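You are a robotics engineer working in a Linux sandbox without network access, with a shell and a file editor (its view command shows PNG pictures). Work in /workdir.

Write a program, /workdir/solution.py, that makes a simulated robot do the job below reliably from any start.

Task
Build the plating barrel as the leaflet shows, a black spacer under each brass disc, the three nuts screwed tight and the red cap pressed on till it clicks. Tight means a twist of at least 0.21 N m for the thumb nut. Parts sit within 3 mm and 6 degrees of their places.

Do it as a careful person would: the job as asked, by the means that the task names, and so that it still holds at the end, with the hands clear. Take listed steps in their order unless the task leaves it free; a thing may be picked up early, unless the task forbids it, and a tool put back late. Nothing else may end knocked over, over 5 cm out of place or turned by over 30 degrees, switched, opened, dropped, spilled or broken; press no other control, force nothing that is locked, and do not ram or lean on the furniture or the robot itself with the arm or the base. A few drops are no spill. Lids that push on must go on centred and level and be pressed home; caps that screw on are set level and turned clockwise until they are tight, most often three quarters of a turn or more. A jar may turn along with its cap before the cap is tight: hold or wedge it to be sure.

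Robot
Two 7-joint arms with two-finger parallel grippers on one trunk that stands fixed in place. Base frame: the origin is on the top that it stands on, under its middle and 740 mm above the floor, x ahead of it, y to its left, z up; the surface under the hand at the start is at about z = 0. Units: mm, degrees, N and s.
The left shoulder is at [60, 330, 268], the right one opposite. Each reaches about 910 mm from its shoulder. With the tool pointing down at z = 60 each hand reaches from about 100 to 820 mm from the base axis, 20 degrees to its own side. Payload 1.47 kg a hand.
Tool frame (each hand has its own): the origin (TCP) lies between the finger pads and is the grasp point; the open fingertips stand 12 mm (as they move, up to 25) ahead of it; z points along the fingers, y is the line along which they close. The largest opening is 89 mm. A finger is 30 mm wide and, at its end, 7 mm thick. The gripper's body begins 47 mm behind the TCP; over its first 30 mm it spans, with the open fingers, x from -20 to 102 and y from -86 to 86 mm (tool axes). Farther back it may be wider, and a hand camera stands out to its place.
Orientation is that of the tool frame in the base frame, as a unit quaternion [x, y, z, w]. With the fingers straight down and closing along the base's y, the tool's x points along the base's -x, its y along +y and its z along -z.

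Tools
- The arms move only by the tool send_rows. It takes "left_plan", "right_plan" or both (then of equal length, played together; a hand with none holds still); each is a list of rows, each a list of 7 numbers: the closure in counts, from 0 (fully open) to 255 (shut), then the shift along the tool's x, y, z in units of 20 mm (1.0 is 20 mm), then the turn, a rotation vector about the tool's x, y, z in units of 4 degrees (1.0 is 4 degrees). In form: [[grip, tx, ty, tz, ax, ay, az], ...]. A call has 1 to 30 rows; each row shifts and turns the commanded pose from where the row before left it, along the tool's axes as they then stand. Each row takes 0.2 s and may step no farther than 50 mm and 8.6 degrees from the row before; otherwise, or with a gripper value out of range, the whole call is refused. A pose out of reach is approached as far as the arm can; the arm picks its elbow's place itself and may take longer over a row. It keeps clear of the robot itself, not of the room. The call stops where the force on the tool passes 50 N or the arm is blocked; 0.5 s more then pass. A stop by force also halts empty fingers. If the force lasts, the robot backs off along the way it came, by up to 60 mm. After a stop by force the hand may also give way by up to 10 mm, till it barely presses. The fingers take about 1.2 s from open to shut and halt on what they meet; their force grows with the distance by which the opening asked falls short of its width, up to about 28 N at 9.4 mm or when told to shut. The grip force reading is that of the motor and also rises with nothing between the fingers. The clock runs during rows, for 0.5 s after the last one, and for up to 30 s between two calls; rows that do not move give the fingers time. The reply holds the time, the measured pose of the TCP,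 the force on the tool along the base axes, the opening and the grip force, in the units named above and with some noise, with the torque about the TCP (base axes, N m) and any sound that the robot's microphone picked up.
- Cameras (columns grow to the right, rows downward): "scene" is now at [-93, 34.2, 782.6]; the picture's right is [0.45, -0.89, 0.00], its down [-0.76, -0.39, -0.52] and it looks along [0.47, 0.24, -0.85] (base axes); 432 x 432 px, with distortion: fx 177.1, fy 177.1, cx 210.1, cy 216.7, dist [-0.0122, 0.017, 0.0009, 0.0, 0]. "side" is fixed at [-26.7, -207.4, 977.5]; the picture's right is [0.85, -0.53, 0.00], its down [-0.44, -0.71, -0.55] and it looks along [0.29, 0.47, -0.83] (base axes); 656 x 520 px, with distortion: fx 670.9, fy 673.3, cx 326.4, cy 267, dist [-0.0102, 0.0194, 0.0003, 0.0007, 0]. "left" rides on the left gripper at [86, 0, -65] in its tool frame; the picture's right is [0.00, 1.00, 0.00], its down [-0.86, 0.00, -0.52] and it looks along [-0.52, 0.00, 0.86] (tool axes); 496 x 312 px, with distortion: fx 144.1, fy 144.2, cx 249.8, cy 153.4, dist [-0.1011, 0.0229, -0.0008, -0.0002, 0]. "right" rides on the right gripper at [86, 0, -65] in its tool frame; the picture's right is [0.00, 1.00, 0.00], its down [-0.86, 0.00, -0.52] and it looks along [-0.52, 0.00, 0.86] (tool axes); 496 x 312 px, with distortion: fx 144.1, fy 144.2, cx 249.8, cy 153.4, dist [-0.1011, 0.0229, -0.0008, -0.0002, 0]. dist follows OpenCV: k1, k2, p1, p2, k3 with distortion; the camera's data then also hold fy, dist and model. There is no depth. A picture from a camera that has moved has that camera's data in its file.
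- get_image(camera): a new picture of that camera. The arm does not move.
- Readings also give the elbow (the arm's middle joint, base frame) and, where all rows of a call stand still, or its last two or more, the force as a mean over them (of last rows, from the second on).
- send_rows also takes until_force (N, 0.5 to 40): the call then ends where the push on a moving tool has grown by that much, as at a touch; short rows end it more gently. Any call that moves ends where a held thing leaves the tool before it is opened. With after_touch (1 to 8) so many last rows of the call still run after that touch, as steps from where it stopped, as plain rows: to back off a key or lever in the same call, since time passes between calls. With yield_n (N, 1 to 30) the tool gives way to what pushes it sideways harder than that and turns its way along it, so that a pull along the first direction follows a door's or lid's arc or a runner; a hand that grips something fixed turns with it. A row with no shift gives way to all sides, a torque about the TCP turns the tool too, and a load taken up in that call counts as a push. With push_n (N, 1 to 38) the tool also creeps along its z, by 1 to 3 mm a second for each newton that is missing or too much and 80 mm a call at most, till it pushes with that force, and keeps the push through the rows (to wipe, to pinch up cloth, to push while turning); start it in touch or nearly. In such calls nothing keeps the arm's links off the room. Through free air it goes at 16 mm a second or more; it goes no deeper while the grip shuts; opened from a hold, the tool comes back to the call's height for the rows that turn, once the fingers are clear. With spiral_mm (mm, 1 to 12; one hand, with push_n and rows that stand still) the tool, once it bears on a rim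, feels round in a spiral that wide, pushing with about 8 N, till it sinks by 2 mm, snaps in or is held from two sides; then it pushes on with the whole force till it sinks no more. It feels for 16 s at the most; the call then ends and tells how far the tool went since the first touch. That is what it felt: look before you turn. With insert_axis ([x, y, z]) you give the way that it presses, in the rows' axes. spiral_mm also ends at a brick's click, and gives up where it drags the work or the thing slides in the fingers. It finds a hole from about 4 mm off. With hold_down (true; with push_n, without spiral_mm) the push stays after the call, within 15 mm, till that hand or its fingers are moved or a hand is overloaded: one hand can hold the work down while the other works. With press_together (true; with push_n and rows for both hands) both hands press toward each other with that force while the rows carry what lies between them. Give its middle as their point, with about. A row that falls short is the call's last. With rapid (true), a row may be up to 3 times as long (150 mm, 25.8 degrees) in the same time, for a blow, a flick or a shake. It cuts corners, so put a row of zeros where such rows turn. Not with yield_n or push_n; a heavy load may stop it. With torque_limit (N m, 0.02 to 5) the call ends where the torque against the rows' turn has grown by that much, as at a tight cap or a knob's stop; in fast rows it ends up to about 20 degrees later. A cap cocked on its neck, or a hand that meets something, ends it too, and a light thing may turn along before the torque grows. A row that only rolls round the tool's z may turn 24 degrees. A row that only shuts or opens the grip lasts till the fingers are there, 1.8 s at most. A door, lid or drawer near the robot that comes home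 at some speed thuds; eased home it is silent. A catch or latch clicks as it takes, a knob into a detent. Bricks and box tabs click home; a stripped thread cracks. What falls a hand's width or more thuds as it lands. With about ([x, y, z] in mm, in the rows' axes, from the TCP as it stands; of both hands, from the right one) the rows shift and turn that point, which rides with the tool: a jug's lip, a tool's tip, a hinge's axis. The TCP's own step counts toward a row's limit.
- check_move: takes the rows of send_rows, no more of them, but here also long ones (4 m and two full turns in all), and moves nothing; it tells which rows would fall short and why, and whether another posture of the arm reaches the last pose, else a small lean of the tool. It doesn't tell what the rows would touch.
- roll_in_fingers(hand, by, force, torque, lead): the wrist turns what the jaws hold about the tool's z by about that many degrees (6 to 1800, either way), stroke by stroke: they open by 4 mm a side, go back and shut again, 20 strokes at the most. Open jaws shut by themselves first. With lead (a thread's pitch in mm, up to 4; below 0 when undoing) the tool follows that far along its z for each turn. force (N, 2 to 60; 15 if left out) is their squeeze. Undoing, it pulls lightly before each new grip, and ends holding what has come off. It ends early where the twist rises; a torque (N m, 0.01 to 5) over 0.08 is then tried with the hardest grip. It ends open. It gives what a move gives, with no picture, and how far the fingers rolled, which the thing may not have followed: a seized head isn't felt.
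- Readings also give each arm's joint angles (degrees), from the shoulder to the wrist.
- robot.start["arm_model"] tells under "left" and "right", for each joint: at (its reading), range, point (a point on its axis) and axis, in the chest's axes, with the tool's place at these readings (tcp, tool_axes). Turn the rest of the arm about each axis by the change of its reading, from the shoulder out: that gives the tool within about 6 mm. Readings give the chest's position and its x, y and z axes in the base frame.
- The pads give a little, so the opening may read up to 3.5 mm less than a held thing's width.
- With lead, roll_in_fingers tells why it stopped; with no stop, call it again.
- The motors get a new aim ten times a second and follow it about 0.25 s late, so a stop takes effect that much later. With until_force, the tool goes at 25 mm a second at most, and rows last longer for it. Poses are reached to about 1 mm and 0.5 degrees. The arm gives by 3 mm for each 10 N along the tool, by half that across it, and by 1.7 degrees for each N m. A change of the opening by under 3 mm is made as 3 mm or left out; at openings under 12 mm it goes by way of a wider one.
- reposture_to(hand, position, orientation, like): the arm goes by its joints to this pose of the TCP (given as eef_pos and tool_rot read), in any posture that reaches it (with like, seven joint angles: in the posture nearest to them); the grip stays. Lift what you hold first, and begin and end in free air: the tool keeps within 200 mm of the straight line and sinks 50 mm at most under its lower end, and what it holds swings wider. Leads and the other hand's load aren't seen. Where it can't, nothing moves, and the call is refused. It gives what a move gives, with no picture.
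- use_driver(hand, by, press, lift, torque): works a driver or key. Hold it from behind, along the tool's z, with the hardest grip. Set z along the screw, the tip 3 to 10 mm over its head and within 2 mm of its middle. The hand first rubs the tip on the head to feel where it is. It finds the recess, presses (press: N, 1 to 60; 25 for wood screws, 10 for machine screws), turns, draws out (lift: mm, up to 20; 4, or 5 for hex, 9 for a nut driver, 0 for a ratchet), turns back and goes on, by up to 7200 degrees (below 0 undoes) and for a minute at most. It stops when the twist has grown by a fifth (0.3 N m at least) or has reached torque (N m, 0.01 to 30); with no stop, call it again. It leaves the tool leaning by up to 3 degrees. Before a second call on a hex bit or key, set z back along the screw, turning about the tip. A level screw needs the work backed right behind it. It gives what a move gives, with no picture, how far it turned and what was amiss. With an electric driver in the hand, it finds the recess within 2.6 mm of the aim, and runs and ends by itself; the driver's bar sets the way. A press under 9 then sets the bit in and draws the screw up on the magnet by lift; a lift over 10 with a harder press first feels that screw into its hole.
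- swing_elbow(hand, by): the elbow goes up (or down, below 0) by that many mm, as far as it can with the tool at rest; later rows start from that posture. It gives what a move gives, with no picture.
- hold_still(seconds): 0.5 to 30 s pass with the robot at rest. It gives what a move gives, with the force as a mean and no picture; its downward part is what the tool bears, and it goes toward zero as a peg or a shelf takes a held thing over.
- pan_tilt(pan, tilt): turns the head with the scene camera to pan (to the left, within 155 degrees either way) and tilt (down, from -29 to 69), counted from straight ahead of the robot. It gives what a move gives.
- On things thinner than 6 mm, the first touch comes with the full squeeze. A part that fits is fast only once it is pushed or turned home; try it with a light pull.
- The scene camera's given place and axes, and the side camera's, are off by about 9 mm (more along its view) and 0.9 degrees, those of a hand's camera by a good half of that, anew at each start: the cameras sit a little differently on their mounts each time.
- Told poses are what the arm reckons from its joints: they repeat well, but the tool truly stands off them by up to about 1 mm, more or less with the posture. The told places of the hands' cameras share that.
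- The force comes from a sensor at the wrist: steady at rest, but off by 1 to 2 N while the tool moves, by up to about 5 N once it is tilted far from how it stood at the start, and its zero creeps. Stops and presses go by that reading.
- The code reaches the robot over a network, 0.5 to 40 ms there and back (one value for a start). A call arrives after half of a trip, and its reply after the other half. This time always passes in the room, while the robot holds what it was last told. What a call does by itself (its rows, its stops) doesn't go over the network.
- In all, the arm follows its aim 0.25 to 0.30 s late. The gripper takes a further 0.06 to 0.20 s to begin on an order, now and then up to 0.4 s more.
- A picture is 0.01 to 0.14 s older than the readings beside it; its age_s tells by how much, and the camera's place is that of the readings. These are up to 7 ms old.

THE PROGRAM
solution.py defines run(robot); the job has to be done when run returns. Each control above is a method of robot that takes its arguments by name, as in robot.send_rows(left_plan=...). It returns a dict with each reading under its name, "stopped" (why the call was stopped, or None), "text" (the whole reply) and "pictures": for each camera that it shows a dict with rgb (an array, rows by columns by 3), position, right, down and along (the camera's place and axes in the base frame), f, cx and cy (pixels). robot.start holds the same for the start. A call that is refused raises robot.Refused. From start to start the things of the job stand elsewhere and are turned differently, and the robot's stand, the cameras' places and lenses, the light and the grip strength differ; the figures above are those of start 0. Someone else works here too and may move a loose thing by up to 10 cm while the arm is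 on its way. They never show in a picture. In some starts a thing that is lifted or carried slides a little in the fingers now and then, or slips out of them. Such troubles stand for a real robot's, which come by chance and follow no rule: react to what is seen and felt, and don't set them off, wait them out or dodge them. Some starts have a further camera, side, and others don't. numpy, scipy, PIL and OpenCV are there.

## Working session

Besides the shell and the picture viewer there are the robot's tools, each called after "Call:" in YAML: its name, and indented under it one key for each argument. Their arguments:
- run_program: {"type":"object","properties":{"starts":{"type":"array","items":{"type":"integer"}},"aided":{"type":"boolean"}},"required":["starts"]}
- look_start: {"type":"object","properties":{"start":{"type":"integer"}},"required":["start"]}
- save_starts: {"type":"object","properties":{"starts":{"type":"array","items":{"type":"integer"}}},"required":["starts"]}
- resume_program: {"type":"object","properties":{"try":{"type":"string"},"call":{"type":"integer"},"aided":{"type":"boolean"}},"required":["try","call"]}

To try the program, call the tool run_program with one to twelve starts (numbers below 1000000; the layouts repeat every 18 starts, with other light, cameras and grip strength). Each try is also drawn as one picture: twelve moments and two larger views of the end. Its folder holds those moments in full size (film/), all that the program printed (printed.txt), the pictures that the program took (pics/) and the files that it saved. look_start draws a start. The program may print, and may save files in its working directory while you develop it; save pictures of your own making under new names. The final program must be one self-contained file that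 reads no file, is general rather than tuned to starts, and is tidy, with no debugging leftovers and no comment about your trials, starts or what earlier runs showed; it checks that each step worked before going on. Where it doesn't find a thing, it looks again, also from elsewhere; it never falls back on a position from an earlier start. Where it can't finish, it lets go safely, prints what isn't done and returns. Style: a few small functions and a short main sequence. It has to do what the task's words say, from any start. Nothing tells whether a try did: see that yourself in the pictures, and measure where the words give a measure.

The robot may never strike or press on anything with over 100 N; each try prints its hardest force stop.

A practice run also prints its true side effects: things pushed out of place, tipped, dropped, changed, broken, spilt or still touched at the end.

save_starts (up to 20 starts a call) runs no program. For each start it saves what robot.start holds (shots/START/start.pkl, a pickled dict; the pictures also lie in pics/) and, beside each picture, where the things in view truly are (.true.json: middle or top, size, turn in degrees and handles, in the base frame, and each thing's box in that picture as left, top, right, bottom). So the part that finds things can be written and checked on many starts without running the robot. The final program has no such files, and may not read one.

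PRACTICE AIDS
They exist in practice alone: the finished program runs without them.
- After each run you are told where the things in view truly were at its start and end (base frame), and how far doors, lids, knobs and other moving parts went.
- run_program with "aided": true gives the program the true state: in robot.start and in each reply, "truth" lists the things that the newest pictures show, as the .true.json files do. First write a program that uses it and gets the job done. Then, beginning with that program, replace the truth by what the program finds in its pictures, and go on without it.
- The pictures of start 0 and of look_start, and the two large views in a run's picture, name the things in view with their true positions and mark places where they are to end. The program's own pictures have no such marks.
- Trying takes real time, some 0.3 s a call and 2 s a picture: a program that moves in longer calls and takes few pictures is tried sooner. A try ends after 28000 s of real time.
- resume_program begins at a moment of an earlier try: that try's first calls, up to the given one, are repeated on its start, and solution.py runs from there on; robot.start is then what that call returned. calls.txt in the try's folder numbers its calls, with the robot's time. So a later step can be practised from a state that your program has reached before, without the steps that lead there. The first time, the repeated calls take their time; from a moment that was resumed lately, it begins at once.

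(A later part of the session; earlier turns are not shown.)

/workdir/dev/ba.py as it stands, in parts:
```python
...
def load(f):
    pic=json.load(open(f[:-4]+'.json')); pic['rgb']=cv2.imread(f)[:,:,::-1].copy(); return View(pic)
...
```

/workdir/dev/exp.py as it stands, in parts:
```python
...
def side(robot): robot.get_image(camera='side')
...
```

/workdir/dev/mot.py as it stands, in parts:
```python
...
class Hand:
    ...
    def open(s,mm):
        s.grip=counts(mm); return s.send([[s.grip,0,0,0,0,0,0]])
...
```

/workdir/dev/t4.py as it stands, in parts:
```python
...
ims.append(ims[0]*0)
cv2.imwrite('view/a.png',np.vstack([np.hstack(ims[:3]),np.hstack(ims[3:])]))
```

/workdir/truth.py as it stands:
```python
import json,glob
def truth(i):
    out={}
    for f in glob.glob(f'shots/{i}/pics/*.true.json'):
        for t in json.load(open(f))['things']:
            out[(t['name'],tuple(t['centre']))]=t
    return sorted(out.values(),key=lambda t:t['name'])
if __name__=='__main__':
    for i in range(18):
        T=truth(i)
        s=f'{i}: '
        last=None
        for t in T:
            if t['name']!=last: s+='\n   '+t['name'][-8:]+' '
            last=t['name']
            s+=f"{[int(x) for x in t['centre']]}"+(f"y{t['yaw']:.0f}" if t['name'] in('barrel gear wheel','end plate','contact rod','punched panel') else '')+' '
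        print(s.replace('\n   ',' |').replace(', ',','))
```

Call:
run_program:
  starts: [1,2,3,4,5,6,7,8,9]
  aided: true

```text
start 1: the program ran to its end; ended at 59 s after 49 calls; force stops 0; side effects: none; picture: runs/021_start1/film.png
truly, at the start (base frame, mm): barrel gear wheel middle [316.0, 316.0, 65.0], turned -81.0 degrees; punched panel middle [112.0, 481.0, 53.0], turned -69.0 degrees; punched panel middle [144.0, 493.0, 53.0], turned -69.0 degrees; punched panel middle [176.0, 506.0, 53.0], turned -69.0 degrees; punched panel middle [207.0, 518.0, 53.0], turned -69.0 degrees; punched panel middle [239.0, 530.0, 53.0], turned -69.0 degrees; punched panel middle [271.0, 542.0, 53.0], turned -69.0 degrees; contact rod middle [358.0, 166.0, 74.0], turned -87.0 degrees; spacer middle [131.0, 199.0, 8.0], turned 72.0 degrees; contact disc middle [181.0, 243.0, 4.0], turned -173.0 degrees; spacer middle [183.0, 294.0, 8.0], turned -100.0 degrees; contact disc middle [299.0, 107.0, 22.0], turned -87.0 degrees; spacer middle [196.0, 337.0, 8.0], turned -59.0 degrees; contact disc middle [302.0, 51.0, 22.0], turned -87.0 degrees; end plate middle [168.0, 697.0, 12.0], turned -6.0 degrees; bearing bush middle [448.0, 141.0, 11.0], turned 116.0 degrees
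truly, at the end (base frame, mm): barrel gear wheel middle [316.0, 316.0, 65.0], turned -81.0 degrees; punched panel middle [112.0, 481.0, 53.0], turned -69.0 degrees; punched panel middle [144.0, 493.0, 53.0], turned -69.0 degrees; punched panel middle [176.0, 506.0, 53.0], turned -69.0 degrees; punched panel middle [207.0, 518.0, 53.0], turned -69.0 degrees; punched panel middle [239.0, 530.0, 53.0], turned -69.0 degrees; punched panel middle [271.0, 542.0, 53.0], turned -69.0 degrees; contact rod middle [358.0, 166.0, 74.0], turned -87.0 degrees; spacer middle [131.0, 199.0, 8.0], turned 72.0 degrees; contact disc middle [181.0, 243.0, 4.0], turned -173.0 degrees; spacer middle [183.0, 294.0, 8.0], turned -100.0 degrees; contact disc middle [299.0, 107.0, 22.0], turned -87.0 degrees; spacer middle [196.0, 337.0, 8.0], turned -59.0 degrees; contact disc middle [302.0, 51.0, 22.0], turned -87.0 degrees; end plate middle [168.0, 697.0, 12.0], turned -6.0 degrees; bearing bush middle [448.0, 141.0, 11.0], turned 116.0 degrees

start 2: the program ran to its end; ended at 60 s after 49 calls; force stops 0; side effects: none; picture: runs/021_start2/film.png
truly, at the start (base frame, mm): barrel gear wheel middle [308.0, 171.0, 65.0], turned -89.0 degrees; punched panel middle [230.0, 310.0, 53.0], turned -90.0 degrees; punched panel middle [264.0, 310.0, 53.0], turned -90.0 degrees; punched panel middle [298.0, 310.0, 53.0], turned -90.0 degrees; punched panel middle [332.0, 310.0, 53.0], turned -90.0 degrees; punched panel middle [366.0, 310.0, 53.0], turned -90.0 degrees; punched panel middle [400.0, 310.0, 53.0], turned -90.0 degrees; contact rod middle [387.0, -49.0, 74.0], turned -94.0 degrees; spacer middle [410.0, 58.0, 8.0], turned 163.0 degrees; contact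 disc middle [163.0, 238.0, 4.0], turned -114.0 degrees; spacer middle [192.0, 36.0, 8.0], turned 2.0 degrees; contact disc middle [146.0, 60.0, 4.0], turned 120.0 degrees; spacer middle [175.0, 159.0, 8.0], turned -74.0 degrees; contact disc middle [317.0, -156.0, 22.0], turned -94.0 degrees; end plate middle [328.0, 487.0, 12.0], turned 26.0 degrees; bearing bush middle [425.0, 112.0, 11.0], turned 94.0 degrees
truly, at the end (base frame, mm): barrel gear wheel middle [308.0, 171.0, 65.0], turned -89.0 degrees; punched panel middle [230.0, 310.0, 53.0], turned -90.0 degrees; punched panel middle [264.0, 310.0, 53.0], turned -90.0 degrees; punched panel middle [298.0, 310.0, 53.0], turned -90.0 degrees; punched panel middle [332.0, 310.0, 53.0], turned -90.0 degrees; punched panel middle [366.0, 310.0, 53.0], turned -90.0 degrees; punched panel middle [400.0, 310.0, 53.0], turned -90.0 degrees; contact rod middle [387.0, -49.0, 74.0], turned -94.0 degrees; spacer middle [410.0, 58.0, 8.0], turned 163.0 degrees; contact disc middle [163.0, 238.0, 4.0], turned -114.0 degrees; spacer middle [192.0, 36.0, 8.0], turned 2.0 degrees; contact disc middle [146.0, 60.0, 4.0], turned 120.0 degrees; spacer middle [175.0, 159.0, 8.0], turned -74.0 degrees; contact disc middle [317.0, -156.0, 22.0], turned -94.0 degrees; end plate middle [328.0, 487.0, 12.0], turned 26.0 degrees; bearing bush middle [425.0, 112.0, 11.0], turned 94.0 degrees

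start 3: the program ran to its end; ended at 59 s after 48 calls; force stops 0; side effects: none; picture: runs/021_start3/film.png
truly, at the start (base frame, mm): barrel gear wheel middle [278.0, 36.0, 65.0], turned -88.0 degrees; punched panel middle [190.0, 251.0, 53.0], turned -107.0 degrees; punched panel middle [222.0, 241.0, 53.0], turned -107.0 degrees; punched panel middle [255.0, 231.0, 53.0], turned -107.0 degrees; punched panel middle [287.0, 221.0, 53.0], turned -107.0 degrees; punched panel middle [320.0, 211.0, 53.0], turned -107.0 degrees; punched panel middle [352.0, 201.0, 53.0], turned -107.0 degrees; contact rod middle [380.0, -170.0, 74.0], turned -101.0 degrees; spacer middle [396.0, -33.0, 8.0], turned 174.0 degrees; contact disc middle [465.0, -294.0, 4.0], turned -76.0 degrees; spacer middle [163.0, 44.0, 8.0], turned 34.0 degrees; contact disc middle [147.0, -177.0, 4.0], turned 19.0 degrees; spacer middle [236.0, -256.0, 26.0], turned -101.0 degrees; contact disc middle [409.0, 31.0, 4.0], turned -171.0 degrees; end plate middle [317.0, 432.0, 12.0], turned -47.0 degrees; bearing bush middle [498.0, -182.0, 11.0], turned 174.0 degrees
truly, at the end (base frame, mm): barrel gear wheel middle [278.0, 36.0, 65.0], turned -88.0 degrees; punched panel middle [190.0, 251.0, 53.0], turned -107.0 degrees; punched panel middle [222.0, 241.0, 53.0], turned -107.0 degrees; punched panel middle [255.0, 231.0, 53.0], turned -107.0 degrees; punched panel middle [287.0, 221.0, 53.0], turned -107.0 degrees; punched panel middle [320.0, 211.0, 53.0], turned -107.0 degrees; punched panel middle [352.0, 201.0, 53.0], turned -107.0 degrees; contact rod middle [380.0, -170.0, 74.0], turned -101.0 degrees; spacer middle [396.0, -33.0, 8.0], turned 174.0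 degrees; contact disc middle [465.0, -294.0, 4.0], turned -76.0 degrees; spacer middle [163.0, 44.0, 8.0], turned 34.0 degrees; contact disc middle [147.0, -177.0, 4.0], turned 19.0 degrees; spacer middle [236.0, -256.0, 26.0], turned -101.0 degrees; contact disc middle [409.0, 31.0, 4.0], turned -171.0 degrees; end plate middle [317.0, 432.0, 12.0], turned -47.0 degrees; bearing bush middle [498.0, -182.0, 11.0], turned 174.0 degrees

start 4: the program ran to its end; ended at 59 s after 48 calls; force stops 0; side effects: none; picture: runs/021_start4/film.png
truly, at the start (base frame, mm): barrel gear wheel middle [290.0, 40.0, 65.0], turned -90.0 degrees; punched panel middle [172.0, 209.0, 53.0], turned -84.0 degrees; punched panel middle [206.0, 212.0, 53.0], turned -84.0 degrees; punched panel middle [240.0, 216.0, 53.0], turned -84.0 degrees; punched panel middle [274.0, 220.0, 53.0], turned -84.0 degrees; punched panel middle [308.0, 223.0, 53.0], turned -84.0 degrees; punched panel middle [341.0, 227.0, 53.0], turned -84.0 degrees; contact rod middle [374.0, -138.0, 74.0], turned -92.0 degrees; spacer middle [131.0, 39.0, 8.0], turned 73.0 degrees; contact disc middle [421.0, -45.0, 4.0], turned 73.0 degrees; spacer middle [184.0, -26.0, 8.0], turned 159.0 degrees; contact disc middle [459.0, -311.0, 4.0], turned -21.0 degrees; spacer middle [246.0, -246.0, 26.0], turned -92.0 degrees; contact disc middle [308.0, -248.0, 22.0], turned -92.0 degrees; end plate middle [273.0, 399.0, 12.0], turned 63.0 degrees; bearing bush middle [94.0, -33.0, 11.0], turned 124.0 degrees
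truly, at the end (base frame, mm): barrel gear wheel middle [290.0, 40.0, 65.0], turned -90.0 degrees; punched panel middle [172.0, 209.0, 53.0], turned -84.0 degrees; punched panel middle [206.0, 212.0, 53.0], turned -84.0 degrees; punched panel middle [240.0, 216.0, 53.0], turned -84.0 degrees; punched panel middle [274.0, 220.0, 53.0], turned -84.0 degrees; punched panel middle [308.0, 223.0, 53.0], turned -84.0 degrees; punched panel middle [341.0, 227.0, 53.0], turned -84.0 degrees; contact rod middle [374.0, -138.0, 74.0], turned -92.0 degrees; spacer middle [131.0, 39.0, 8.0], turned 73.0 degrees; contact disc middle [421.0, -45.0, 4.0], turned 73.0 degrees; spacer middle [184.0, -26.0, 8.0], turned 159.0 degrees; contact disc middle [459.0, -311.0, 4.0], turned -21.0 degrees; spacer middle [246.0, -246.0, 26.0], turned -92.0 degrees; contact disc middle [308.0, -248.0, 22.0], turned -92.0 degrees; end plate middle [273.0, 399.0, 12.0], turned 63.0 degrees; bearing bush middle [94.0, -33.0, 11.0], turned 124.0 degrees

start 5: the program ran to its end; ended at 60 s after 49 calls; force stops 0; side effects: none; picture: runs/021_start5/film.png
truly, at the start (base frame, mm): barrel gear wheel middle [259.0, 144.0, 65.0], turned 44.0 degrees; punched panel middle [196.0, 330.0, 53.0], turned -90.0 degrees; punched panel middle [230.0, 330.0, 53.0], turned -90.0 degrees; punched panel middle [264.0, 330.0, 53.0], turned -90.0 degrees; punched panel middle [298.0, 330.0, 53.0], turned -90.0 degrees; punched panel middle [332.0, 330.0, 53.0], turned -90.0 degrees; punched panel middle [366.0, 330.0, 53.0], turned -90.0 degrees; contact rod middle [366.0, -42.0, 74.0], turned -88.0 degrees; spacer middle [437.0, -52.0, 8.0], turned 141.0 degrees; contact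 disc middle [406.0, 229.0, 4.0], turned 97.0 degrees; spacer middle [244.0, -104.0, 26.0], turned -88.0 degrees; contact disc middle [144.0, -7.0, 4.0], turned -28.0 degrees; spacer middle [247.0, -160.0, 26.0], turned -88.0 degrees; contact disc middle [309.0, -157.0, 22.0], turned -88.0 degrees; end plate middle [331.0, 494.0, 12.0], turned 36.0 degrees; bearing bush middle [417.0, 104.0, 11.0], turned 130.0 degrees
truly, at the end (base frame, mm): barrel gear wheel middle [259.0, 144.0, 65.0], turned 44.0 degrees; punched panel middle [196.0, 330.0, 53.0], turned -90.0 degrees; punched panel middle [230.0, 330.0, 53.0], turned -90.0 degrees; punched panel middle [264.0, 330.0, 53.0], turned -90.0 degrees; punched panel middle [298.0, 330.0, 53.0], turned -90.0 degrees; punched panel middle [332.0, 330.0, 53.0], turned -90.0 degrees; punched panel middle [366.0, 330.0, 53.0], turned -90.0 degrees; contact rod middle [366.0, -42.0, 74.0], turned -88.0 degrees; spacer middle [437.0, -52.0, 8.0], turned 141.0 degrees; contact disc middle [406.0, 229.0, 4.0], turned 97.0 degrees; spacer middle [244.0, -104.0, 26.0], turned -88.0 degrees; contact disc middle [144.0, -7.0, 4.0], turned -28.0 degrees; spacer middle [247.0, -160.0, 26.0], turned -88.0 degrees; contact disc middle [309.0, -157.0, 22.0], turned -88.0 degrees; end plate middle [331.0, 494.0, 12.0], turned 36.0 degrees; bearing bush middle [417.0, 104.0, 11.0], turned 130.0 degrees

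start 6: the program ran to its end; ended at 59 s after 49 calls; force stops 0; side effects: none; picture: runs/021_start6/film.png
truly, at the start (base frame, mm): barrel gear wheel middle [245.0, 95.0, 65.0], turned -93.0 degrees; punched panel middle [181.0, 251.0, 53.0], turned -86.0 degrees; punched panel middle [215.0, 253.0, 53.0], turned -86.0 degrees; punched panel middle [249.0, 256.0, 53.0], turned -86.0 degrees; punched panel middle [282.0, 258.0, 53.0], turned -86.0 degrees; punched panel middle [316.0, 261.0, 53.0], turned -86.0 degrees; punched panel middle [350.0, 264.0, 53.0], turned -86.0 degrees; contact rod middle [318.0, -89.0, 74.0], turned -91.0 degrees; spacer middle [104.0, -81.0, 8.0], turned 108.0 degrees; contact disc middle [423.0, -180.0, 4.0], turned -142.0 degrees; spacer middle [101.0, 145.0, 8.0], turned 155.0 degrees; contact disc middle [256.0, -145.0, 22.0], turned -91.0 degrees; spacer middle [97.0, -224.0, 8.0], turned -26.0 degrees; contact disc middle [383.0, 15.0, 4.0], turned 115.0 degrees; end plate middle [360.0, 472.0, 12.0], turned -62.0 degrees; bearing bush middle [391.0, -84.0, 11.0], turned -157.0 degrees
truly, at the end (base frame, mm): barrel gear wheel middle [245.0, 95.0, 65.0], turned -93.0 degrees; punched panel middle [181.0, 251.0, 53.0], turned -86.0 degrees; punched panel middle [215.0, 253.0, 53.0], turned -86.0 degrees; punched panel middle [249.0, 256.0, 53.0], turned -86.0 degrees; punched panel middle [282.0, 258.0, 53.0], turned -86.0 degrees; punched panel middle [316.0, 261.0, 53.0], turned -86.0 degrees; punched panel middle [350.0, 264.0, 53.0], turned -86.0 degrees; contact rod middle [318.0, -89.0, 74.0], turned -91.0 degrees; spacer middle [104.0, -81.0, 8.0], turned 108.0 degrees; contact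 disc middle [423.0, -180.0, 4.0], turned -142.0 degrees; spacer middle [101.0, 145.0, 8.0], turned 155.0 degrees; contact disc middle [256.0, -145.0, 22.0], turned -91.0 degrees; spacer middle [97.0, -224.0, 8.0], turned -26.0 degrees; contact disc middle [383.0, 15.0, 4.0], turned 115.0 degrees; end plate middle [360.0, 472.0, 12.0], turned -62.0 degrees; bearing bush middle [391.0, -84.0, 11.0], turned -157.0 degrees

start 7: the program ran to its end; ended at 61 s after 49 calls; force stops 0; side effects: none; picture: runs/021_start7/film.png
truly, at the start (base frame, mm): barrel gear wheel middle [194.0, 47.0, 65.0], turned 119.0 degrees; punched panel middle [244.0, 208.0, 53.0], turned -87.0 degrees; punched panel middle [278.0, 209.0, 53.0], turned -87.0 degrees; punched panel middle [312.0, 211.0, 53.0], turned -87.0 degrees; punched panel middle [345.0, 213.0, 53.0], turned -87.0 degrees; punched panel middle [379.0, 215.0, 53.0], turned -87.0 degrees; punched panel middle [413.0, 217.0, 53.0], turned -87.0 degrees; contact rod middle [363.0, -121.0, 74.0], turned -93.0 degrees; spacer middle [425.0, -156.0, 8.0], turned 99.0 degrees; contact disc middle [414.0, -18.0, 4.0], turned -111.0 degrees; spacer middle [152.0, -127.0, 8.0], turned -9.0 degrees; contact disc middle [476.0, -247.0, 4.0], turned 152.0 degrees; spacer middle [426.0, -94.0, 8.0], turned -163.0 degrees; contact disc middle [461.0, -310.0, 4.0], turned -132.0 degrees; end plate middle [364.0, 376.0, 12.0], turned 57.0 degrees; bearing bush middle [150.0, -221.0, 11.0], turned -3.0 degrees
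truly, at the end (base frame, mm): barrel gear wheel middle [194.0, 47.0, 65.0], turned 119.0 degrees; punched panel middle [244.0, 208.0, 53.0], turned -87.0 degrees; punched panel middle [278.0, 209.0, 53.0], turned -87.0 degrees; punched panel middle [312.0, 211.0, 53.0], turned -87.0 degrees; punched panel middle [345.0, 213.0, 53.0], turned -87.0 degrees; punched panel middle [379.0, 215.0, 53.0], turned -87.0 degrees; punched panel middle [413.0, 217.0, 53.0], turned -87.0 degrees; contact rod middle [363.0, -121.0, 74.0], turned -93.0 degrees; spacer middle [425.0, -156.0, 8.0], turned 99.0 degrees; contact disc middle [414.0, -18.0, 4.0], turned -111.0 degrees; spacer middle [152.0, -127.0, 8.0], turned -9.0 degrees; contact disc middle [476.0, -247.0, 4.0], turned 152.0 degrees; spacer middle [426.0, -94.0, 8.0], turned -163.0 degrees; contact disc middle [461.0, -310.0, 4.0], turned -132.0 degrees; end plate middle [364.0, 376.0, 12.0], turned 57.0 degrees; bearing bush middle [150.0, -221.0, 11.0], turned -3.0 degrees

start 8: the program ran to its end; ended at 59 s after 49 calls; force stops 0; side effects: none; picture: runs/021_start8/film.png
truly, at the start (base frame, mm): barrel gear wheel middle [280.0, 144.0, 65.0], turned 6.0 degrees; punched panel middle [231.0, 290.0, 53.0], turned -86.0 degrees; punched panel middle [265.0, 293.0, 53.0], turned -86.0 degrees; punched panel middle [299.0, 295.0, 53.0], turned -86.0 degrees; punched panel middle [333.0, 298.0, 53.0], turned -86.0 degrees; punched panel middle [367.0, 300.0, 53.0], turned -86.0 degrees; punched panel middle [401.0, 303.0, 53.0], turned -86.0 degrees; contact rod middle [297.0, -29.0, 74.0], turned -76.0 degrees; spacer middle [423.0, -45.0, 8.0], turned -100.0 degrees; contact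 disc middle [142.0, 157.0, 4.0], turned -131.0 degrees; spacer middle [439.0, -143.0, 8.0], turned 55.0 degrees; contact disc middle [250.0, -99.0, 22.0], turned -76.0 degrees; spacer middle [428.0, 47.0, 8.0], turned -172.0 degrees; contact disc middle [263.0, -153.0, 22.0], turned -76.0 degrees; end plate middle [508.0, 462.0, 12.0], turned -44.0 degrees; bearing bush middle [310.0, -84.0, 17.0], turned -76.0 degrees
truly, at the end (base frame, mm): barrel gear wheel middle [280.0, 144.0, 65.0], turned 6.0 degrees; punched panel middle [231.0, 290.0, 53.0], turned -86.0 degrees; punched panel middle [265.0, 293.0, 53.0], turned -86.0 degrees; punched panel middle [299.0, 295.0, 53.0], turned -86.0 degrees; punched panel middle [333.0, 298.0, 53.0], turned -86.0 degrees; punched panel middle [367.0, 300.0, 53.0], turned -86.0 degrees; punched panel middle [401.0, 303.0, 53.0], turned -86.0 degrees; contact rod middle [297.0, -29.0, 74.0], turned -76.0 degrees; spacer middle [423.0, -45.0, 8.0], turned -100.0 degrees; contact disc middle [142.0, 157.0, 4.0], turned -131.0 degrees; spacer middle [439.0, -143.0, 8.0], turned 55.0 degrees; contact disc middle [250.0, -99.0, 22.0], turned -76.0 degrees; spacer middle [428.0, 47.0, 8.0], turned -172.0 degrees; contact disc middle [263.0, -153.0, 22.0], turned -76.0 degrees; end plate middle [508.0, 462.0, 12.0], turned -44.0 degrees; bearing bush middle [310.0, -84.0, 17.0], turned -76.0 degrees

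start 9: the program ran to its end; ended at 53 s after 47 calls; force stops 0; side effects: none; picture: runs/021_start9/film.png
truly, at the start (base frame, mm): barrel gear wheel middle [241.0, 252.0, 65.0], turned 95.0 degrees; punched panel middle [180.0, 413.0, 53.0], turned -84.0 degrees; punched panel middle [213.0, 416.0, 53.0], turned -84.0 degrees; punched panel middle [247.0, 420.0, 53.0], turned -84.0 degrees; punched panel middle [281.0, 423.0, 53.0], turned -84.0 degrees; punched panel middle [315.0, 427.0, 53.0], turned -84.0 degrees; punched panel middle [349.0, 430.0, 53.0], turned -84.0 degrees; contact rod middle [352.0, 52.0, 74.0], turned -90.0 degrees; spacer middle [443.0, 82.0, 8.0], turned -35.0 degrees; contact disc middle [151.0, 94.0, 4.0], turned 55.0 degrees; spacer middle [137.0, 36.0, 8.0], turned 5.0 degrees; contact disc middle [432.0, 128.0, 4.0], turned 94.0 degrees; spacer middle [229.0, -61.0, 26.0], turned -90.0 degrees; contact disc middle [380.0, 219.0, 4.0], turned 82.0 degrees; end plate middle [310.0, 610.0, 12.0], turned -114.0 degrees; bearing bush middle [335.0, 127.0, 11.0], turned 99.0 degrees
truly, at the end (base frame, mm): barrel gear wheel middle [241.0, 252.0, 65.0], turned 95.0 degrees; punched panel middle [180.0, 413.0, 53.0], turned -84.0 degrees; punched panel middle [213.0, 416.0, 53.0], turned -84.0 degrees; punched panel middle [247.0, 420.0, 53.0], turned -84.0 degrees; punched panel middle [281.0, 423.0, 53.0], turned -84.0 degrees; punched panel middle [315.0, 427.0, 53.0], turned -84.0 degrees; punched panel middle [349.0, 430.0, 53.0], turned -84.0 degrees; contact rod middle [352.0, 52.0, 74.0], turned -90.0 degrees; spacer middle [443.0, 82.0, 8.0], turned -35.0 degrees; contact disc middle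 [151.0, 94.0, 4.0], turned 55.0 degrees; spacer middle [137.0, 36.0, 8.0], turned 5.0 degrees; contact disc middle [432.0, 128.0, 4.0], turned 94.0 degrees; spacer middle [229.0, -61.0, 26.0], turned -90.0 degrees; contact disc middle [380.0, 219.0, 4.0], turned 82.0 degrees; end plate middle [310.0, 610.0, 12.0], turned -114.0 degrees; bearing bush middle [335.0, 127.0, 11.0], turned 99.0 degrees
```

Call:
run_program:
  starts: [10,11,12,13,14,15,16,17]
  aided: true

```text
start 10: the program ran to its end; ended at 60 s after 49 calls; force stops 0; side effects: none; picture: runs/022_start10/film.png
truly, at the start (base frame, mm): barrel gear wheel middle [308.0, 235.0, 65.0], turned -92.0 degrees; punched panel middle [176.0, 397.0, 53.0], turned -73.0 degrees; punched panel middle [208.0, 407.0, 53.0], turned -73.0 degrees; punched panel middle [241.0, 417.0, 53.0], turned -73.0 degrees; punched panel middle [273.0, 427.0, 53.0], turned -73.0 degrees; punched panel middle [306.0, 437.0, 53.0], turned -73.0 degrees; punched panel middle [338.0, 447.0, 53.0], turned -73.0 degrees; contact rod middle [367.0, 74.0, 74.0], turned -90.0 degrees; spacer middle [472.0, -37.0, 8.0], turned -173.0 degrees; contact disc middle [159.0, 245.0, 4.0], turned 26.0 degrees; spacer middle [142.0, 172.0, 8.0], turned -39.0 degrees; contact disc middle [174.0, 119.0, 4.0], turned -30.0 degrees; spacer middle [324.0, -187.0, 8.0], turned 122.0 degrees; contact disc middle [437.0, 59.0, 4.0], turned 94.0 degrees; end plate middle [416.0, 629.0, 12.0], turned -86.0 degrees; bearing bush middle [439.0, 153.0, 11.0], turned -72.0 degrees
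truly, at the end (base frame, mm): barrel gear wheel middle [308.0, 235.0, 65.0], turned -92.0 degrees; punched panel middle [176.0, 397.0, 53.0], turned -73.0 degrees; punched panel middle [208.0, 407.0, 53.0], turned -73.0 degrees; punched panel middle [241.0, 417.0, 53.0], turned -73.0 degrees; punched panel middle [273.0, 427.0, 53.0], turned -73.0 degrees; punched panel middle [306.0, 437.0, 53.0], turned -73.0 degrees; punched panel middle [338.0, 447.0, 53.0], turned -73.0 degrees; contact rod middle [367.0, 74.0, 74.0], turned -90.0 degrees; spacer middle [472.0, -37.0, 8.0], turned -173.0 degrees; contact disc middle [159.0, 245.0, 4.0], turned 26.0 degrees; spacer middle [142.0, 172.0, 8.0], turned -39.0 degrees; contact disc middle [174.0, 119.0, 4.0], turned -30.0 degrees; spacer middle [324.0, -187.0, 8.0], turned 122.0 degrees; contact disc middle [437.0, 59.0, 4.0], turned 94.0 degrees; end plate middle [416.0, 629.0, 12.0], turned -86.0 degrees; bearing bush middle [439.0, 153.0, 11.0], turned -72.0 degrees

start 11: the program ran to its end; ended at 60 s after 48 calls; force stops 0; side effects: none; picture: runs/022_start11/film.png
truly, at the start (base frame, mm): barrel gear wheel middle [223.0, 48.0, 65.0], turned 1.0 degrees; punched panel middle [266.0, 217.0, 53.0], turned -92.0 degrees; punched panel middle [300.0, 215.0, 53.0], turned -92.0 degrees; punched panel middle [334.0, 214.0, 53.0], turned -92.0 degrees; punched panel middle [368.0, 212.0, 53.0], turned -92.0 degrees; punched panel middle [402.0, 211.0, 53.0], turned -92.0 degrees; punched panel middle [436.0, 210.0, 53.0], turned -92.0 degrees; contact rod middle [367.0, -126.0, 74.0], turned -90.0 degrees; spacer middle [432.0, -63.0, 8.0], turned 135.0 degrees; contact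 disc middle [475.0, -230.0, 4.0], turned -145.0 degrees; spacer middle [352.0, -389.0, 8.0], turned -149.0 degrees; contact disc middle [350.0, -52.0, 4.0], turned -165.0 degrees; spacer middle [149.0, -248.0, 8.0], turned -172.0 degrees; contact disc middle [305.0, -238.0, 22.0], turned -90.0 degrees; end plate middle [322.0, 412.0, 12.0], turned -78.0 degrees; bearing bush middle [429.0, 81.0, 11.0], turned -157.0 degrees
truly, at the end (base frame, mm): barrel gear wheel middle [223.0, 48.0, 65.0], turned 1.0 degrees; punched panel middle [266.0, 217.0, 53.0], turned -92.0 degrees; punched panel middle [300.0, 215.0, 53.0], turned -92.0 degrees; punched panel middle [334.0, 214.0, 53.0], turned -92.0 degrees; punched panel middle [368.0, 212.0, 53.0], turned -92.0 degrees; punched panel middle [402.0, 211.0, 53.0], turned -92.0 degrees; punched panel middle [436.0, 210.0, 53.0], turned -92.0 degrees; contact rod middle [367.0, -126.0, 74.0], turned -90.0 degrees; spacer middle [432.0, -63.0, 8.0], turned 135.0 degrees; contact disc middle [475.0, -230.0, 4.0], turned -145.0 degrees; spacer middle [352.0, -389.0, 8.0], turned -149.0 degrees; contact disc middle [350.0, -52.0, 4.0], turned -165.0 degrees; spacer middle [149.0, -248.0, 8.0], turned -172.0 degrees; contact disc middle [305.0, -238.0, 22.0], turned -90.0 degrees; end plate middle [322.0, 412.0, 12.0], turned -78.0 degrees; bearing bush middle [429.0, 81.0, 11.0], turned -157.0 degrees

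start 12: the program ran to its end; ended at 62 s after 49 calls; force stops 0; side effects: none; picture: runs/022_start12/film.png
truly, at the start (base frame, mm): barrel gear wheel middle [33.0, 153.0, 65.0], turned 94.0 degrees; punched panel middle [208.0, 257.0, 53.0], turned -55.0 degrees; punched panel middle [236.0, 277.0, 53.0], turned -55.0 degrees; punched panel middle [264.0, 296.0, 53.0], turned -55.0 degrees; punched panel middle [292.0, 315.0, 53.0], turned -55.0 degrees; punched panel middle [320.0, 334.0, 53.0], turned -55.0 degrees; punched panel middle [348.0, 354.0, 53.0], turned -55.0 degrees; contact rod middle [317.0, -26.0, 74.0], turned -90.0 degrees; spacer middle [270.0, 112.0, 8.0], turned 15.0 degrees; contact disc middle [369.0, 147.0, 4.0], turned -25.0 degrees; spacer middle [276.0, 67.0, 8.0], turned 115.0 degrees; contact disc middle [120.0, 8.0, 4.0], turned -173.0 degrees; spacer middle [242.0, 186.0, 8.0], turned 35.0 degrees; contact disc middle [391.0, 82.0, 4.0], turned -71.0 degrees; end plate middle [311.0, 514.0, 12.0], turned -11.0 degrees; bearing bush middle [543.0, -149.0, 11.0], turned -104.0 degrees
truly, at the end (base frame, mm): barrel gear wheel middle [33.0, 153.0, 65.0], turned 94.0 degrees; punched panel middle [208.0, 257.0, 53.0], turned -55.0 degrees; punched panel middle [236.0, 277.0, 53.0], turned -55.0 degrees; punched panel middle [264.0, 296.0, 53.0], turned -55.0 degrees; punched panel middle [292.0, 315.0, 53.0], turned -55.0 degrees; punched panel middle [320.0, 334.0, 53.0], turned -55.0 degrees; punched panel middle [348.0, 354.0, 53.0], turned -55.0 degrees; contact rod middle [317.0, -26.0, 74.0], turned -90.0 degrees; spacer middle [270.0, 112.0, 8.0], turned 15.0 degrees; contact disc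 middle [369.0, 147.0, 4.0], turned -25.0 degrees; spacer middle [276.0, 67.0, 8.0], turned 115.0 degrees; contact disc middle [120.0, 8.0, 4.0], turned -173.0 degrees; spacer middle [242.0, 186.0, 8.0], turned 35.0 degrees; contact disc middle [391.0, 82.0, 4.0], turned -71.0 degrees; end plate middle [311.0, 514.0, 12.0], turned -11.0 degrees; bearing bush middle [543.0, -149.0, 11.0], turned -104.0 degrees

start 13: the program ran to its end; ended at 56 s after 49 calls; force stops 0; side effects: none; picture: runs/022_start13/film.png
truly, at the start (base frame, mm): barrel gear wheel middle [211.0, -166.0, 65.0], turned 89.0 degrees; punched panel middle [136.0, 39.0, 53.0], turned -110.0 degrees; punched panel middle [168.0, 27.0, 53.0], turned -110.0 degrees; punched panel middle [200.0, 16.0, 53.0], turned -110.0 degrees; punched panel middle [232.0, 4.0, 53.0], turned -110.0 degrees; punched panel middle [264.0, -8.0, 53.0], turned -110.0 degrees; punched panel middle [296.0, -19.0, 53.0], turned -110.0 degrees; contact rod middle [360.0, -334.0, 74.0], turned -92.0 degrees; spacer middle [407.0, -62.0, 8.0], turned 72.0 degrees; contact disc middle [145.0, -489.0, 4.0], turned 87.0 degrees; spacer middle [361.0, -119.0, 8.0], turned 10.0 degrees; contact disc middle [433.0, -330.0, 4.0], turned -6.0 degrees; spacer middle [396.0, -176.0, 8.0], turned 130.0 degrees; contact disc middle [363.0, -243.0, 4.0], turned 14.0 degrees; end plate middle [465.0, 174.0, 12.0], turned -179.0 degrees; bearing bush middle [427.0, -113.0, 11.0], turned 113.0 degrees
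truly, at the end (base frame, mm): barrel gear wheel middle [211.0, -166.0, 65.0], turned 89.0 degrees; punched panel middle [136.0, 39.0, 53.0], turned -110.0 degrees; punched panel middle [168.0, 27.0, 53.0], turned -110.0 degrees; punched panel middle [200.0, 16.0, 53.0], turned -110.0 degrees; punched panel middle [232.0, 4.0, 53.0], turned -110.0 degrees; punched panel middle [264.0, -8.0, 53.0], turned -110.0 degrees; punched panel middle [296.0, -19.0, 53.0], turned -110.0 degrees; contact rod middle [360.0, -334.0, 74.0], turned -92.0 degrees; spacer middle [407.0, -62.0, 8.0], turned 72.0 degrees; contact disc middle [145.0, -489.0, 4.0], turned 87.0 degrees; spacer middle [361.0, -119.0, 8.0], turned 10.0 degrees; contact disc middle [433.0, -330.0, 4.0], turned -6.0 degrees; spacer middle [396.0, -176.0, 8.0], turned 130.0 degrees; contact disc middle [363.0, -243.0, 4.0], turned 14.0 degrees; end plate middle [465.0, 174.0, 12.0], turned -179.0 degrees; bearing bush middle [427.0, -113.0, 11.0], turned 113.0 degrees

start 14: the program ran to its end; ended at 66 s after 50 calls; force stops 0; side effects: none; picture: runs/022_start14/film.png
truly, at the start (base frame, mm): barrel gear wheel middle [293.0, -160.0, 65.0], turned -91.0 degrees; punched panel middle [121.0, -22.0, 53.0], turned -88.0 degrees; punched panel middle [155.0, -21.0, 53.0], turned -88.0 degrees; punched panel middle [189.0, -19.0, 53.0], turned -88.0 degrees; punched panel middle [223.0, -18.0, 53.0], turned -88.0 degrees; punched panel middle [257.0, -17.0, 53.0], turned -88.0 degrees; punched panel middle [291.0, -16.0, 53.0], turned -88.0 degrees; contact rod middle [340.0, -348.0, 74.0], turned -83.0 degrees; spacer middle [429.0, -78.0, 8.0], turned -94.0 degrees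; contact disc middle [147.0, -118.0, 4.0], turned 50.0 degrees; spacer middle [140.0, -249.0, 8.0], turned 104.0 degrees; contact disc middle [285.0, -411.0, 22.0], turned -83.0 degrees; spacer middle [238.0, -271.0, 8.0], turned -67.0 degrees; contact disc middle [292.0, -467.0, 22.0], turned -83.0 degrees; end plate middle [249.0, 203.0, 12.0], turned 112.0 degrees; bearing bush middle [437.0, -123.0, 11.0], turned -10.0 degrees
truly, at the end (base frame, mm): barrel gear wheel middle [293.0, -160.0, 65.0], turned -91.0 degrees; punched panel middle [121.0, -22.0, 53.0], turned -88.0 degrees; punched panel middle [155.0, -21.0, 53.0], turned -88.0 degrees; punched panel middle [189.0, -19.0, 53.0], turned -88.0 degrees; punched panel middle [223.0, -18.0, 53.0], turned -88.0 degrees; punched panel middle [257.0, -17.0, 53.0], turned -88.0 degrees; punched panel middle [291.0, -16.0, 53.0], turned -88.0 degrees; contact rod middle [340.0, -348.0, 74.0], turned -83.0 degrees; spacer middle [429.0, -78.0, 8.0], turned -94.0 degrees; contact disc middle [147.0, -118.0, 4.0], turned 50.0 degrees; spacer middle [140.0, -249.0, 8.0], turned 104.0 degrees; contact disc middle [285.0, -411.0, 22.0], turned -83.0 degrees; spacer middle [238.0, -271.0, 8.0], turned -67.0 degrees; contact disc middle [292.0, -467.0, 22.0], turned -83.0 degrees; end plate middle [249.0, 203.0, 12.0], turned 112.0 degrees; bearing bush middle [437.0, -123.0, 11.0], turned -10.0 degrees

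start 15: the program ran to its end; ended at 58 s after 48 calls; force stops 0; side effects: none; picture: runs/022_start15/film.png
truly, at the start (base frame, mm): barrel gear wheel middle [264.0, 252.0, 65.0], turned -106.0 degrees; punched panel middle [217.0, 425.0, 53.0], turned -93.0 degrees; punched panel middle [251.0, 424.0, 53.0], turned -93.0 degrees; punched panel middle [285.0, 422.0, 53.0], turned -93.0 degrees; punched panel middle [319.0, 420.0, 53.0], turned -93.0 degrees; punched panel middle [352.0, 418.0, 53.0], turned -93.0 degrees; punched panel middle [386.0, 417.0, 53.0], turned -93.0 degrees; contact rod middle [367.0, 42.0, 74.0], turned -90.0 degrees; spacer middle [134.0, 188.0, 8.0], turned 158.0 degrees; contact disc middle [305.0, 42.0, 22.0], turned -90.0 degrees; spacer middle [426.0, 269.0, 8.0], turned 143.0 degrees; contact disc middle [145.0, 9.0, 4.0], turned 68.0 degrees; spacer middle [387.0, 135.0, 8.0], turned -169.0 degrees; contact disc middle [457.0, -63.0, 4.0], turned 38.0 degrees; end plate middle [232.0, 612.0, 12.0], turned 126.0 degrees; bearing bush middle [525.0, 31.0, 11.0], turned 169.0 degrees
truly, at the end (base frame, mm): barrel gear wheel middle [264.0, 252.0, 65.0], turned -106.0 degrees; punched panel middle [217.0, 425.0, 53.0], turned -93.0 degrees; punched panel middle [251.0, 424.0, 53.0], turned -93.0 degrees; punched panel middle [285.0, 422.0, 53.0], turned -93.0 degrees; punched panel middle [319.0, 420.0, 53.0], turned -93.0 degrees; punched panel middle [352.0, 418.0, 53.0], turned -93.0 degrees; punched panel middle [386.0, 417.0, 53.0], turned -93.0 degrees; contact rod middle [367.0, 42.0, 74.0], turned -90.0 degrees; spacer middle [134.0, 188.0, 8.0], turned 158.0 degrees; contact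 disc middle [305.0, 42.0, 22.0], turned -90.0 degrees; spacer middle [426.0, 269.0, 8.0], turned 143.0 degrees; contact disc middle [145.0, 9.0, 4.0], turned 68.0 degrees; spacer middle [387.0, 135.0, 8.0], turned -169.0 degrees; contact disc middle [457.0, -63.0, 4.0], turned 38.0 degrees; end plate middle [232.0, 612.0, 12.0], turned 126.0 degrees; thumb nut middle [243.0, -126.0, 26.0], turned -90.0 degrees

start 16: the program ran to its end; ended at 61 s after 49 calls; force stops 0; side effects: none; picture: runs/022_start16/film.png
truly, at the start (base frame, mm): barrel gear wheel middle [290.0, 40.0, 65.0], turned -90.0 degrees; punched panel middle [143.0, 225.0, 53.0], turned -93.0 degrees; punched panel middle [177.0, 224.0, 53.0], turned -93.0 degrees; punched panel middle [211.0, 222.0, 53.0], turned -93.0 degrees; punched panel middle [245.0, 221.0, 53.0], turned -93.0 degrees; punched panel middle [279.0, 219.0, 53.0], turned -93.0 degrees; punched panel middle [313.0, 218.0, 53.0], turned -93.0 degrees; contact rod middle [363.0, -128.0, 74.0], turned -90.0 degrees; spacer middle [346.0, 145.0, 8.0], turned -176.0 degrees; contact disc middle [438.0, 45.0, 4.0], turned 170.0 degrees; spacer middle [164.0, 90.0, 8.0], turned 102.0 degrees; contact disc middle [301.0, -184.0, 22.0], turned -90.0 degrees; spacer middle [155.0, -235.0, 8.0], turned 58.0 degrees; contact disc middle [302.0, -240.0, 22.0], turned -90.0 degrees; end plate middle [381.0, 394.0, 12.0], turned 70.0 degrees; bearing bush middle [123.0, -43.0, 11.0], turned 37.0 degrees
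truly, at the end (base frame, mm): barrel gear wheel middle [290.0, 40.0, 65.0], turned -90.0 degrees; punched panel middle [143.0, 225.0, 53.0], turned -93.0 degrees; punched panel middle [177.0, 224.0, 53.0], turned -93.0 degrees; punched panel middle [211.0, 222.0, 53.0], turned -93.0 degrees; punched panel middle [245.0, 221.0, 53.0], turned -93.0 degrees; punched panel middle [279.0, 219.0, 53.0], turned -93.0 degrees; punched panel middle [313.0, 218.0, 53.0], turned -93.0 degrees; contact rod middle [363.0, -128.0, 74.0], turned -90.0 degrees; spacer middle [346.0, 145.0, 8.0], turned -176.0 degrees; contact disc middle [438.0, 45.0, 4.0], turned 170.0 degrees; spacer middle [164.0, 90.0, 8.0], turned 102.0 degrees; contact disc middle [301.0, -184.0, 22.0], turned -90.0 degrees; spacer middle [155.0, -235.0, 8.0], turned 58.0 degrees; contact disc middle [302.0, -240.0, 22.0], turned -90.0 degrees; end plate middle [381.0, 394.0, 12.0], turned 70.0 degrees; bearing bush middle [123.0, -43.0, 11.0], turned 37.0 degrees

start 17: the program ran to its end; ended at 55 s after 46 calls; force stops 0; side effects: none; picture: runs/022_start17/film.png
truly, at the start (base frame, mm): barrel gear wheel middle [227.0, 263.0, 65.0], turned -2.0 degrees; punched panel middle [210.0, 429.0, 53.0], turned -91.0 degrees; punched panel middle [244.0, 429.0, 53.0], turned -91.0 degrees; punched panel middle [278.0, 429.0, 53.0], turned -91.0 degrees; punched panel middle [312.0, 428.0, 53.0], turned -91.0 degrees; punched panel middle [346.0, 428.0, 53.0], turned -91.0 degrees; punched panel middle [380.0, 428.0, 53.0], turned -91.0 degrees; contact rod middle [324.0, 41.0, 74.0], turned -95.0 degrees; spacer middle [336.0, 246.0, 8.0], turned 159.0 degrees; contact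 disc middle [262.0, 46.0, 22.0], turned -95.0 degrees; spacer middle [181.0, 132.0, 8.0], turned -16.0 degrees; contact disc middle [94.0, 214.0, 4.0], turned -16.0 degrees; spacer middle [86.0, 152.0, 8.0], turned 165.0 degrees; contact disc middle [252.0, -65.0, 22.0], turned -95.0 degrees; end plate middle [195.0, 626.0, 12.0], turned 15.0 degrees; bearing bush middle [285.0, 125.0, 11.0], turned -162.0 degrees
truly, at the end (base frame, mm): barrel gear wheel middle [227.0, 263.0, 65.0], turned -2.0 degrees; punched panel middle [210.0, 429.0, 53.0], turned -91.0 degrees; punched panel middle [244.0, 429.0, 53.0], turned -91.0 degrees; punched panel middle [278.0, 429.0, 53.0], turned -91.0 degrees; punched panel middle [312.0, 428.0, 53.0], turned -91.0 degrees; punched panel middle [346.0, 428.0, 53.0], turned -91.0 degrees; punched panel middle [380.0, 428.0, 53.0], turned -91.0 degrees; contact rod middle [324.0, 41.0, 74.0], turned -95.0 degrees; spacer middle [336.0, 246.0, 8.0], turned 159.0 degrees; contact disc middle [262.0, 46.0, 22.0], turned -95.0 degrees; spacer middle [181.0, 132.0, 8.0], turned -16.0 degrees; contact disc middle [94.0, 214.0, 4.0], turned -16.0 degrees; spacer middle [86.0, 152.0, 8.0], turned 165.0 degrees; contact disc middle [252.0, -65.0, 22.0], turned -95.0 degrees; end plate middle [195.0, 626.0, 12.0], turned 15.0 degrees; bearing bush middle [285.0, 125.0, 11.0], turned -162.0 degrees
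```

```bash
cd /workdir; grep -H False runs/02[12]_*/log.txt | cut -c1-110
```

```text
runs/021_start9/log.txt:right wheel [205.6 233.4 190. ] 28 False [ 75.5   9.5  -3.1 101.7   0.6  68.8  -0.4] 0
runs/021_start9/log.txt:right wheel [222.4 287.4 190. ] -62 False [ 75.5   9.5  -3.1 101.7   0.6  68.8  -0.4] 
runs/022_start13/log.txt:left wheel [ 192.2 -201.3  190. ] 62 False [ 44.4 -47.7   2.8 153.2   2.   74.4 132.2
runs/022_start14/log.txt:left plate [232.4 260.7 190. ] -74 False [ 22.9 -58.8   3.8 165.    3.7  74.1 -52. ] 
runs/022_start15/log.txt:right wheel [227.9 234.7 190. ] 26 False [ 72.4  10.8  -1.8 100.1   0.3  69.   -0.3] 
runs/022_start17/log.txt:right wheel [246.6 228.1 190. ] 119 False [  69.    37.4    4.2   70.6   -2.6   72.1 
runs/022_start17/log.txt:right wheel [192.1 243.4 190. ] 29 False [74.3 10.8  0.1 99.9  0.  69.5 -0.1] 0.01
runs/022_start17/log.txt:right wheel [207.4 297.9 190. ] -61 False [74.3 10.8  0.1 99.9  0.  69.5 -0.1] 0.01
```

```bash
cd /workdir; cat > dev/data.py <<'E'
import glob,json,cv2,numpy as np,sys,pickle
sys.path.insert(0,'/workdir')
from truth import truth
def run_dir(i): return glob.glob(f'/workdir/runs/02[012]_start{i}')[0]
def pic(f):
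    p=json.load(open(f[:-4]+'.json')); p['rgb']=cv2.imread(f)[:,:,::-1].copy(); p['file']=f; return p
def shots(i):
    d=run_dir(i); fs=[f for f in sorted(glob.glob(d+'/pics/*.png')) if '/000_' not in f]
    tags=[l.split()[:2] for l in open(d+'/log.txt') if 'True' in l]
    assert len(fs)==len(tags)
    return [(s,t,pic(f)) for (s,t),f in zip(tags,fs)]
E
python - <<'E'
import sys; sys.path.insert(0,'dev')
from data import *
ims=[]
for i in range(18):
    S=shots(i)
    for side in('left','right'):
        p=[p for s,t,p in S if s==side and t=='wheel'][0]
        im=cv2.resize(p['rgb'][10:190,160:340,::-1],None,fx=1.5,fy=1.5,interpolation=cv2.INTER_CUBIC); cv2.putText(im,f'{i}{side[0]}',(2,14),0,.5,(0,255,255)); ims.append(im)
cv2.imwrite('view/a.png',np.vstack([np.hstack(ims[k:k+6]) for k in range(0,36,6)]))
print({k:v for k,v in p.items() if k!='rgb'})
E
```

```text
{'position': [186.2, 240.3, 254.3], 'right': [-0.4881, 0.8728, -0.0005], 'down': [0.7476, 0.4184, 0.5158], 'along': [0.4504, 0.2513, -0.8568], 'f': 144.1, 'cx': 249.8, 'cy': 153.4, 'fy': 144.2, 'dist': [-0.1011, 0.0229, -0.0008, -0.0002, 0], 'model': 'radial', 'age_s': 0.019, 'file': '/workdir/runs/022_start17/pics/048_right.png'}
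```

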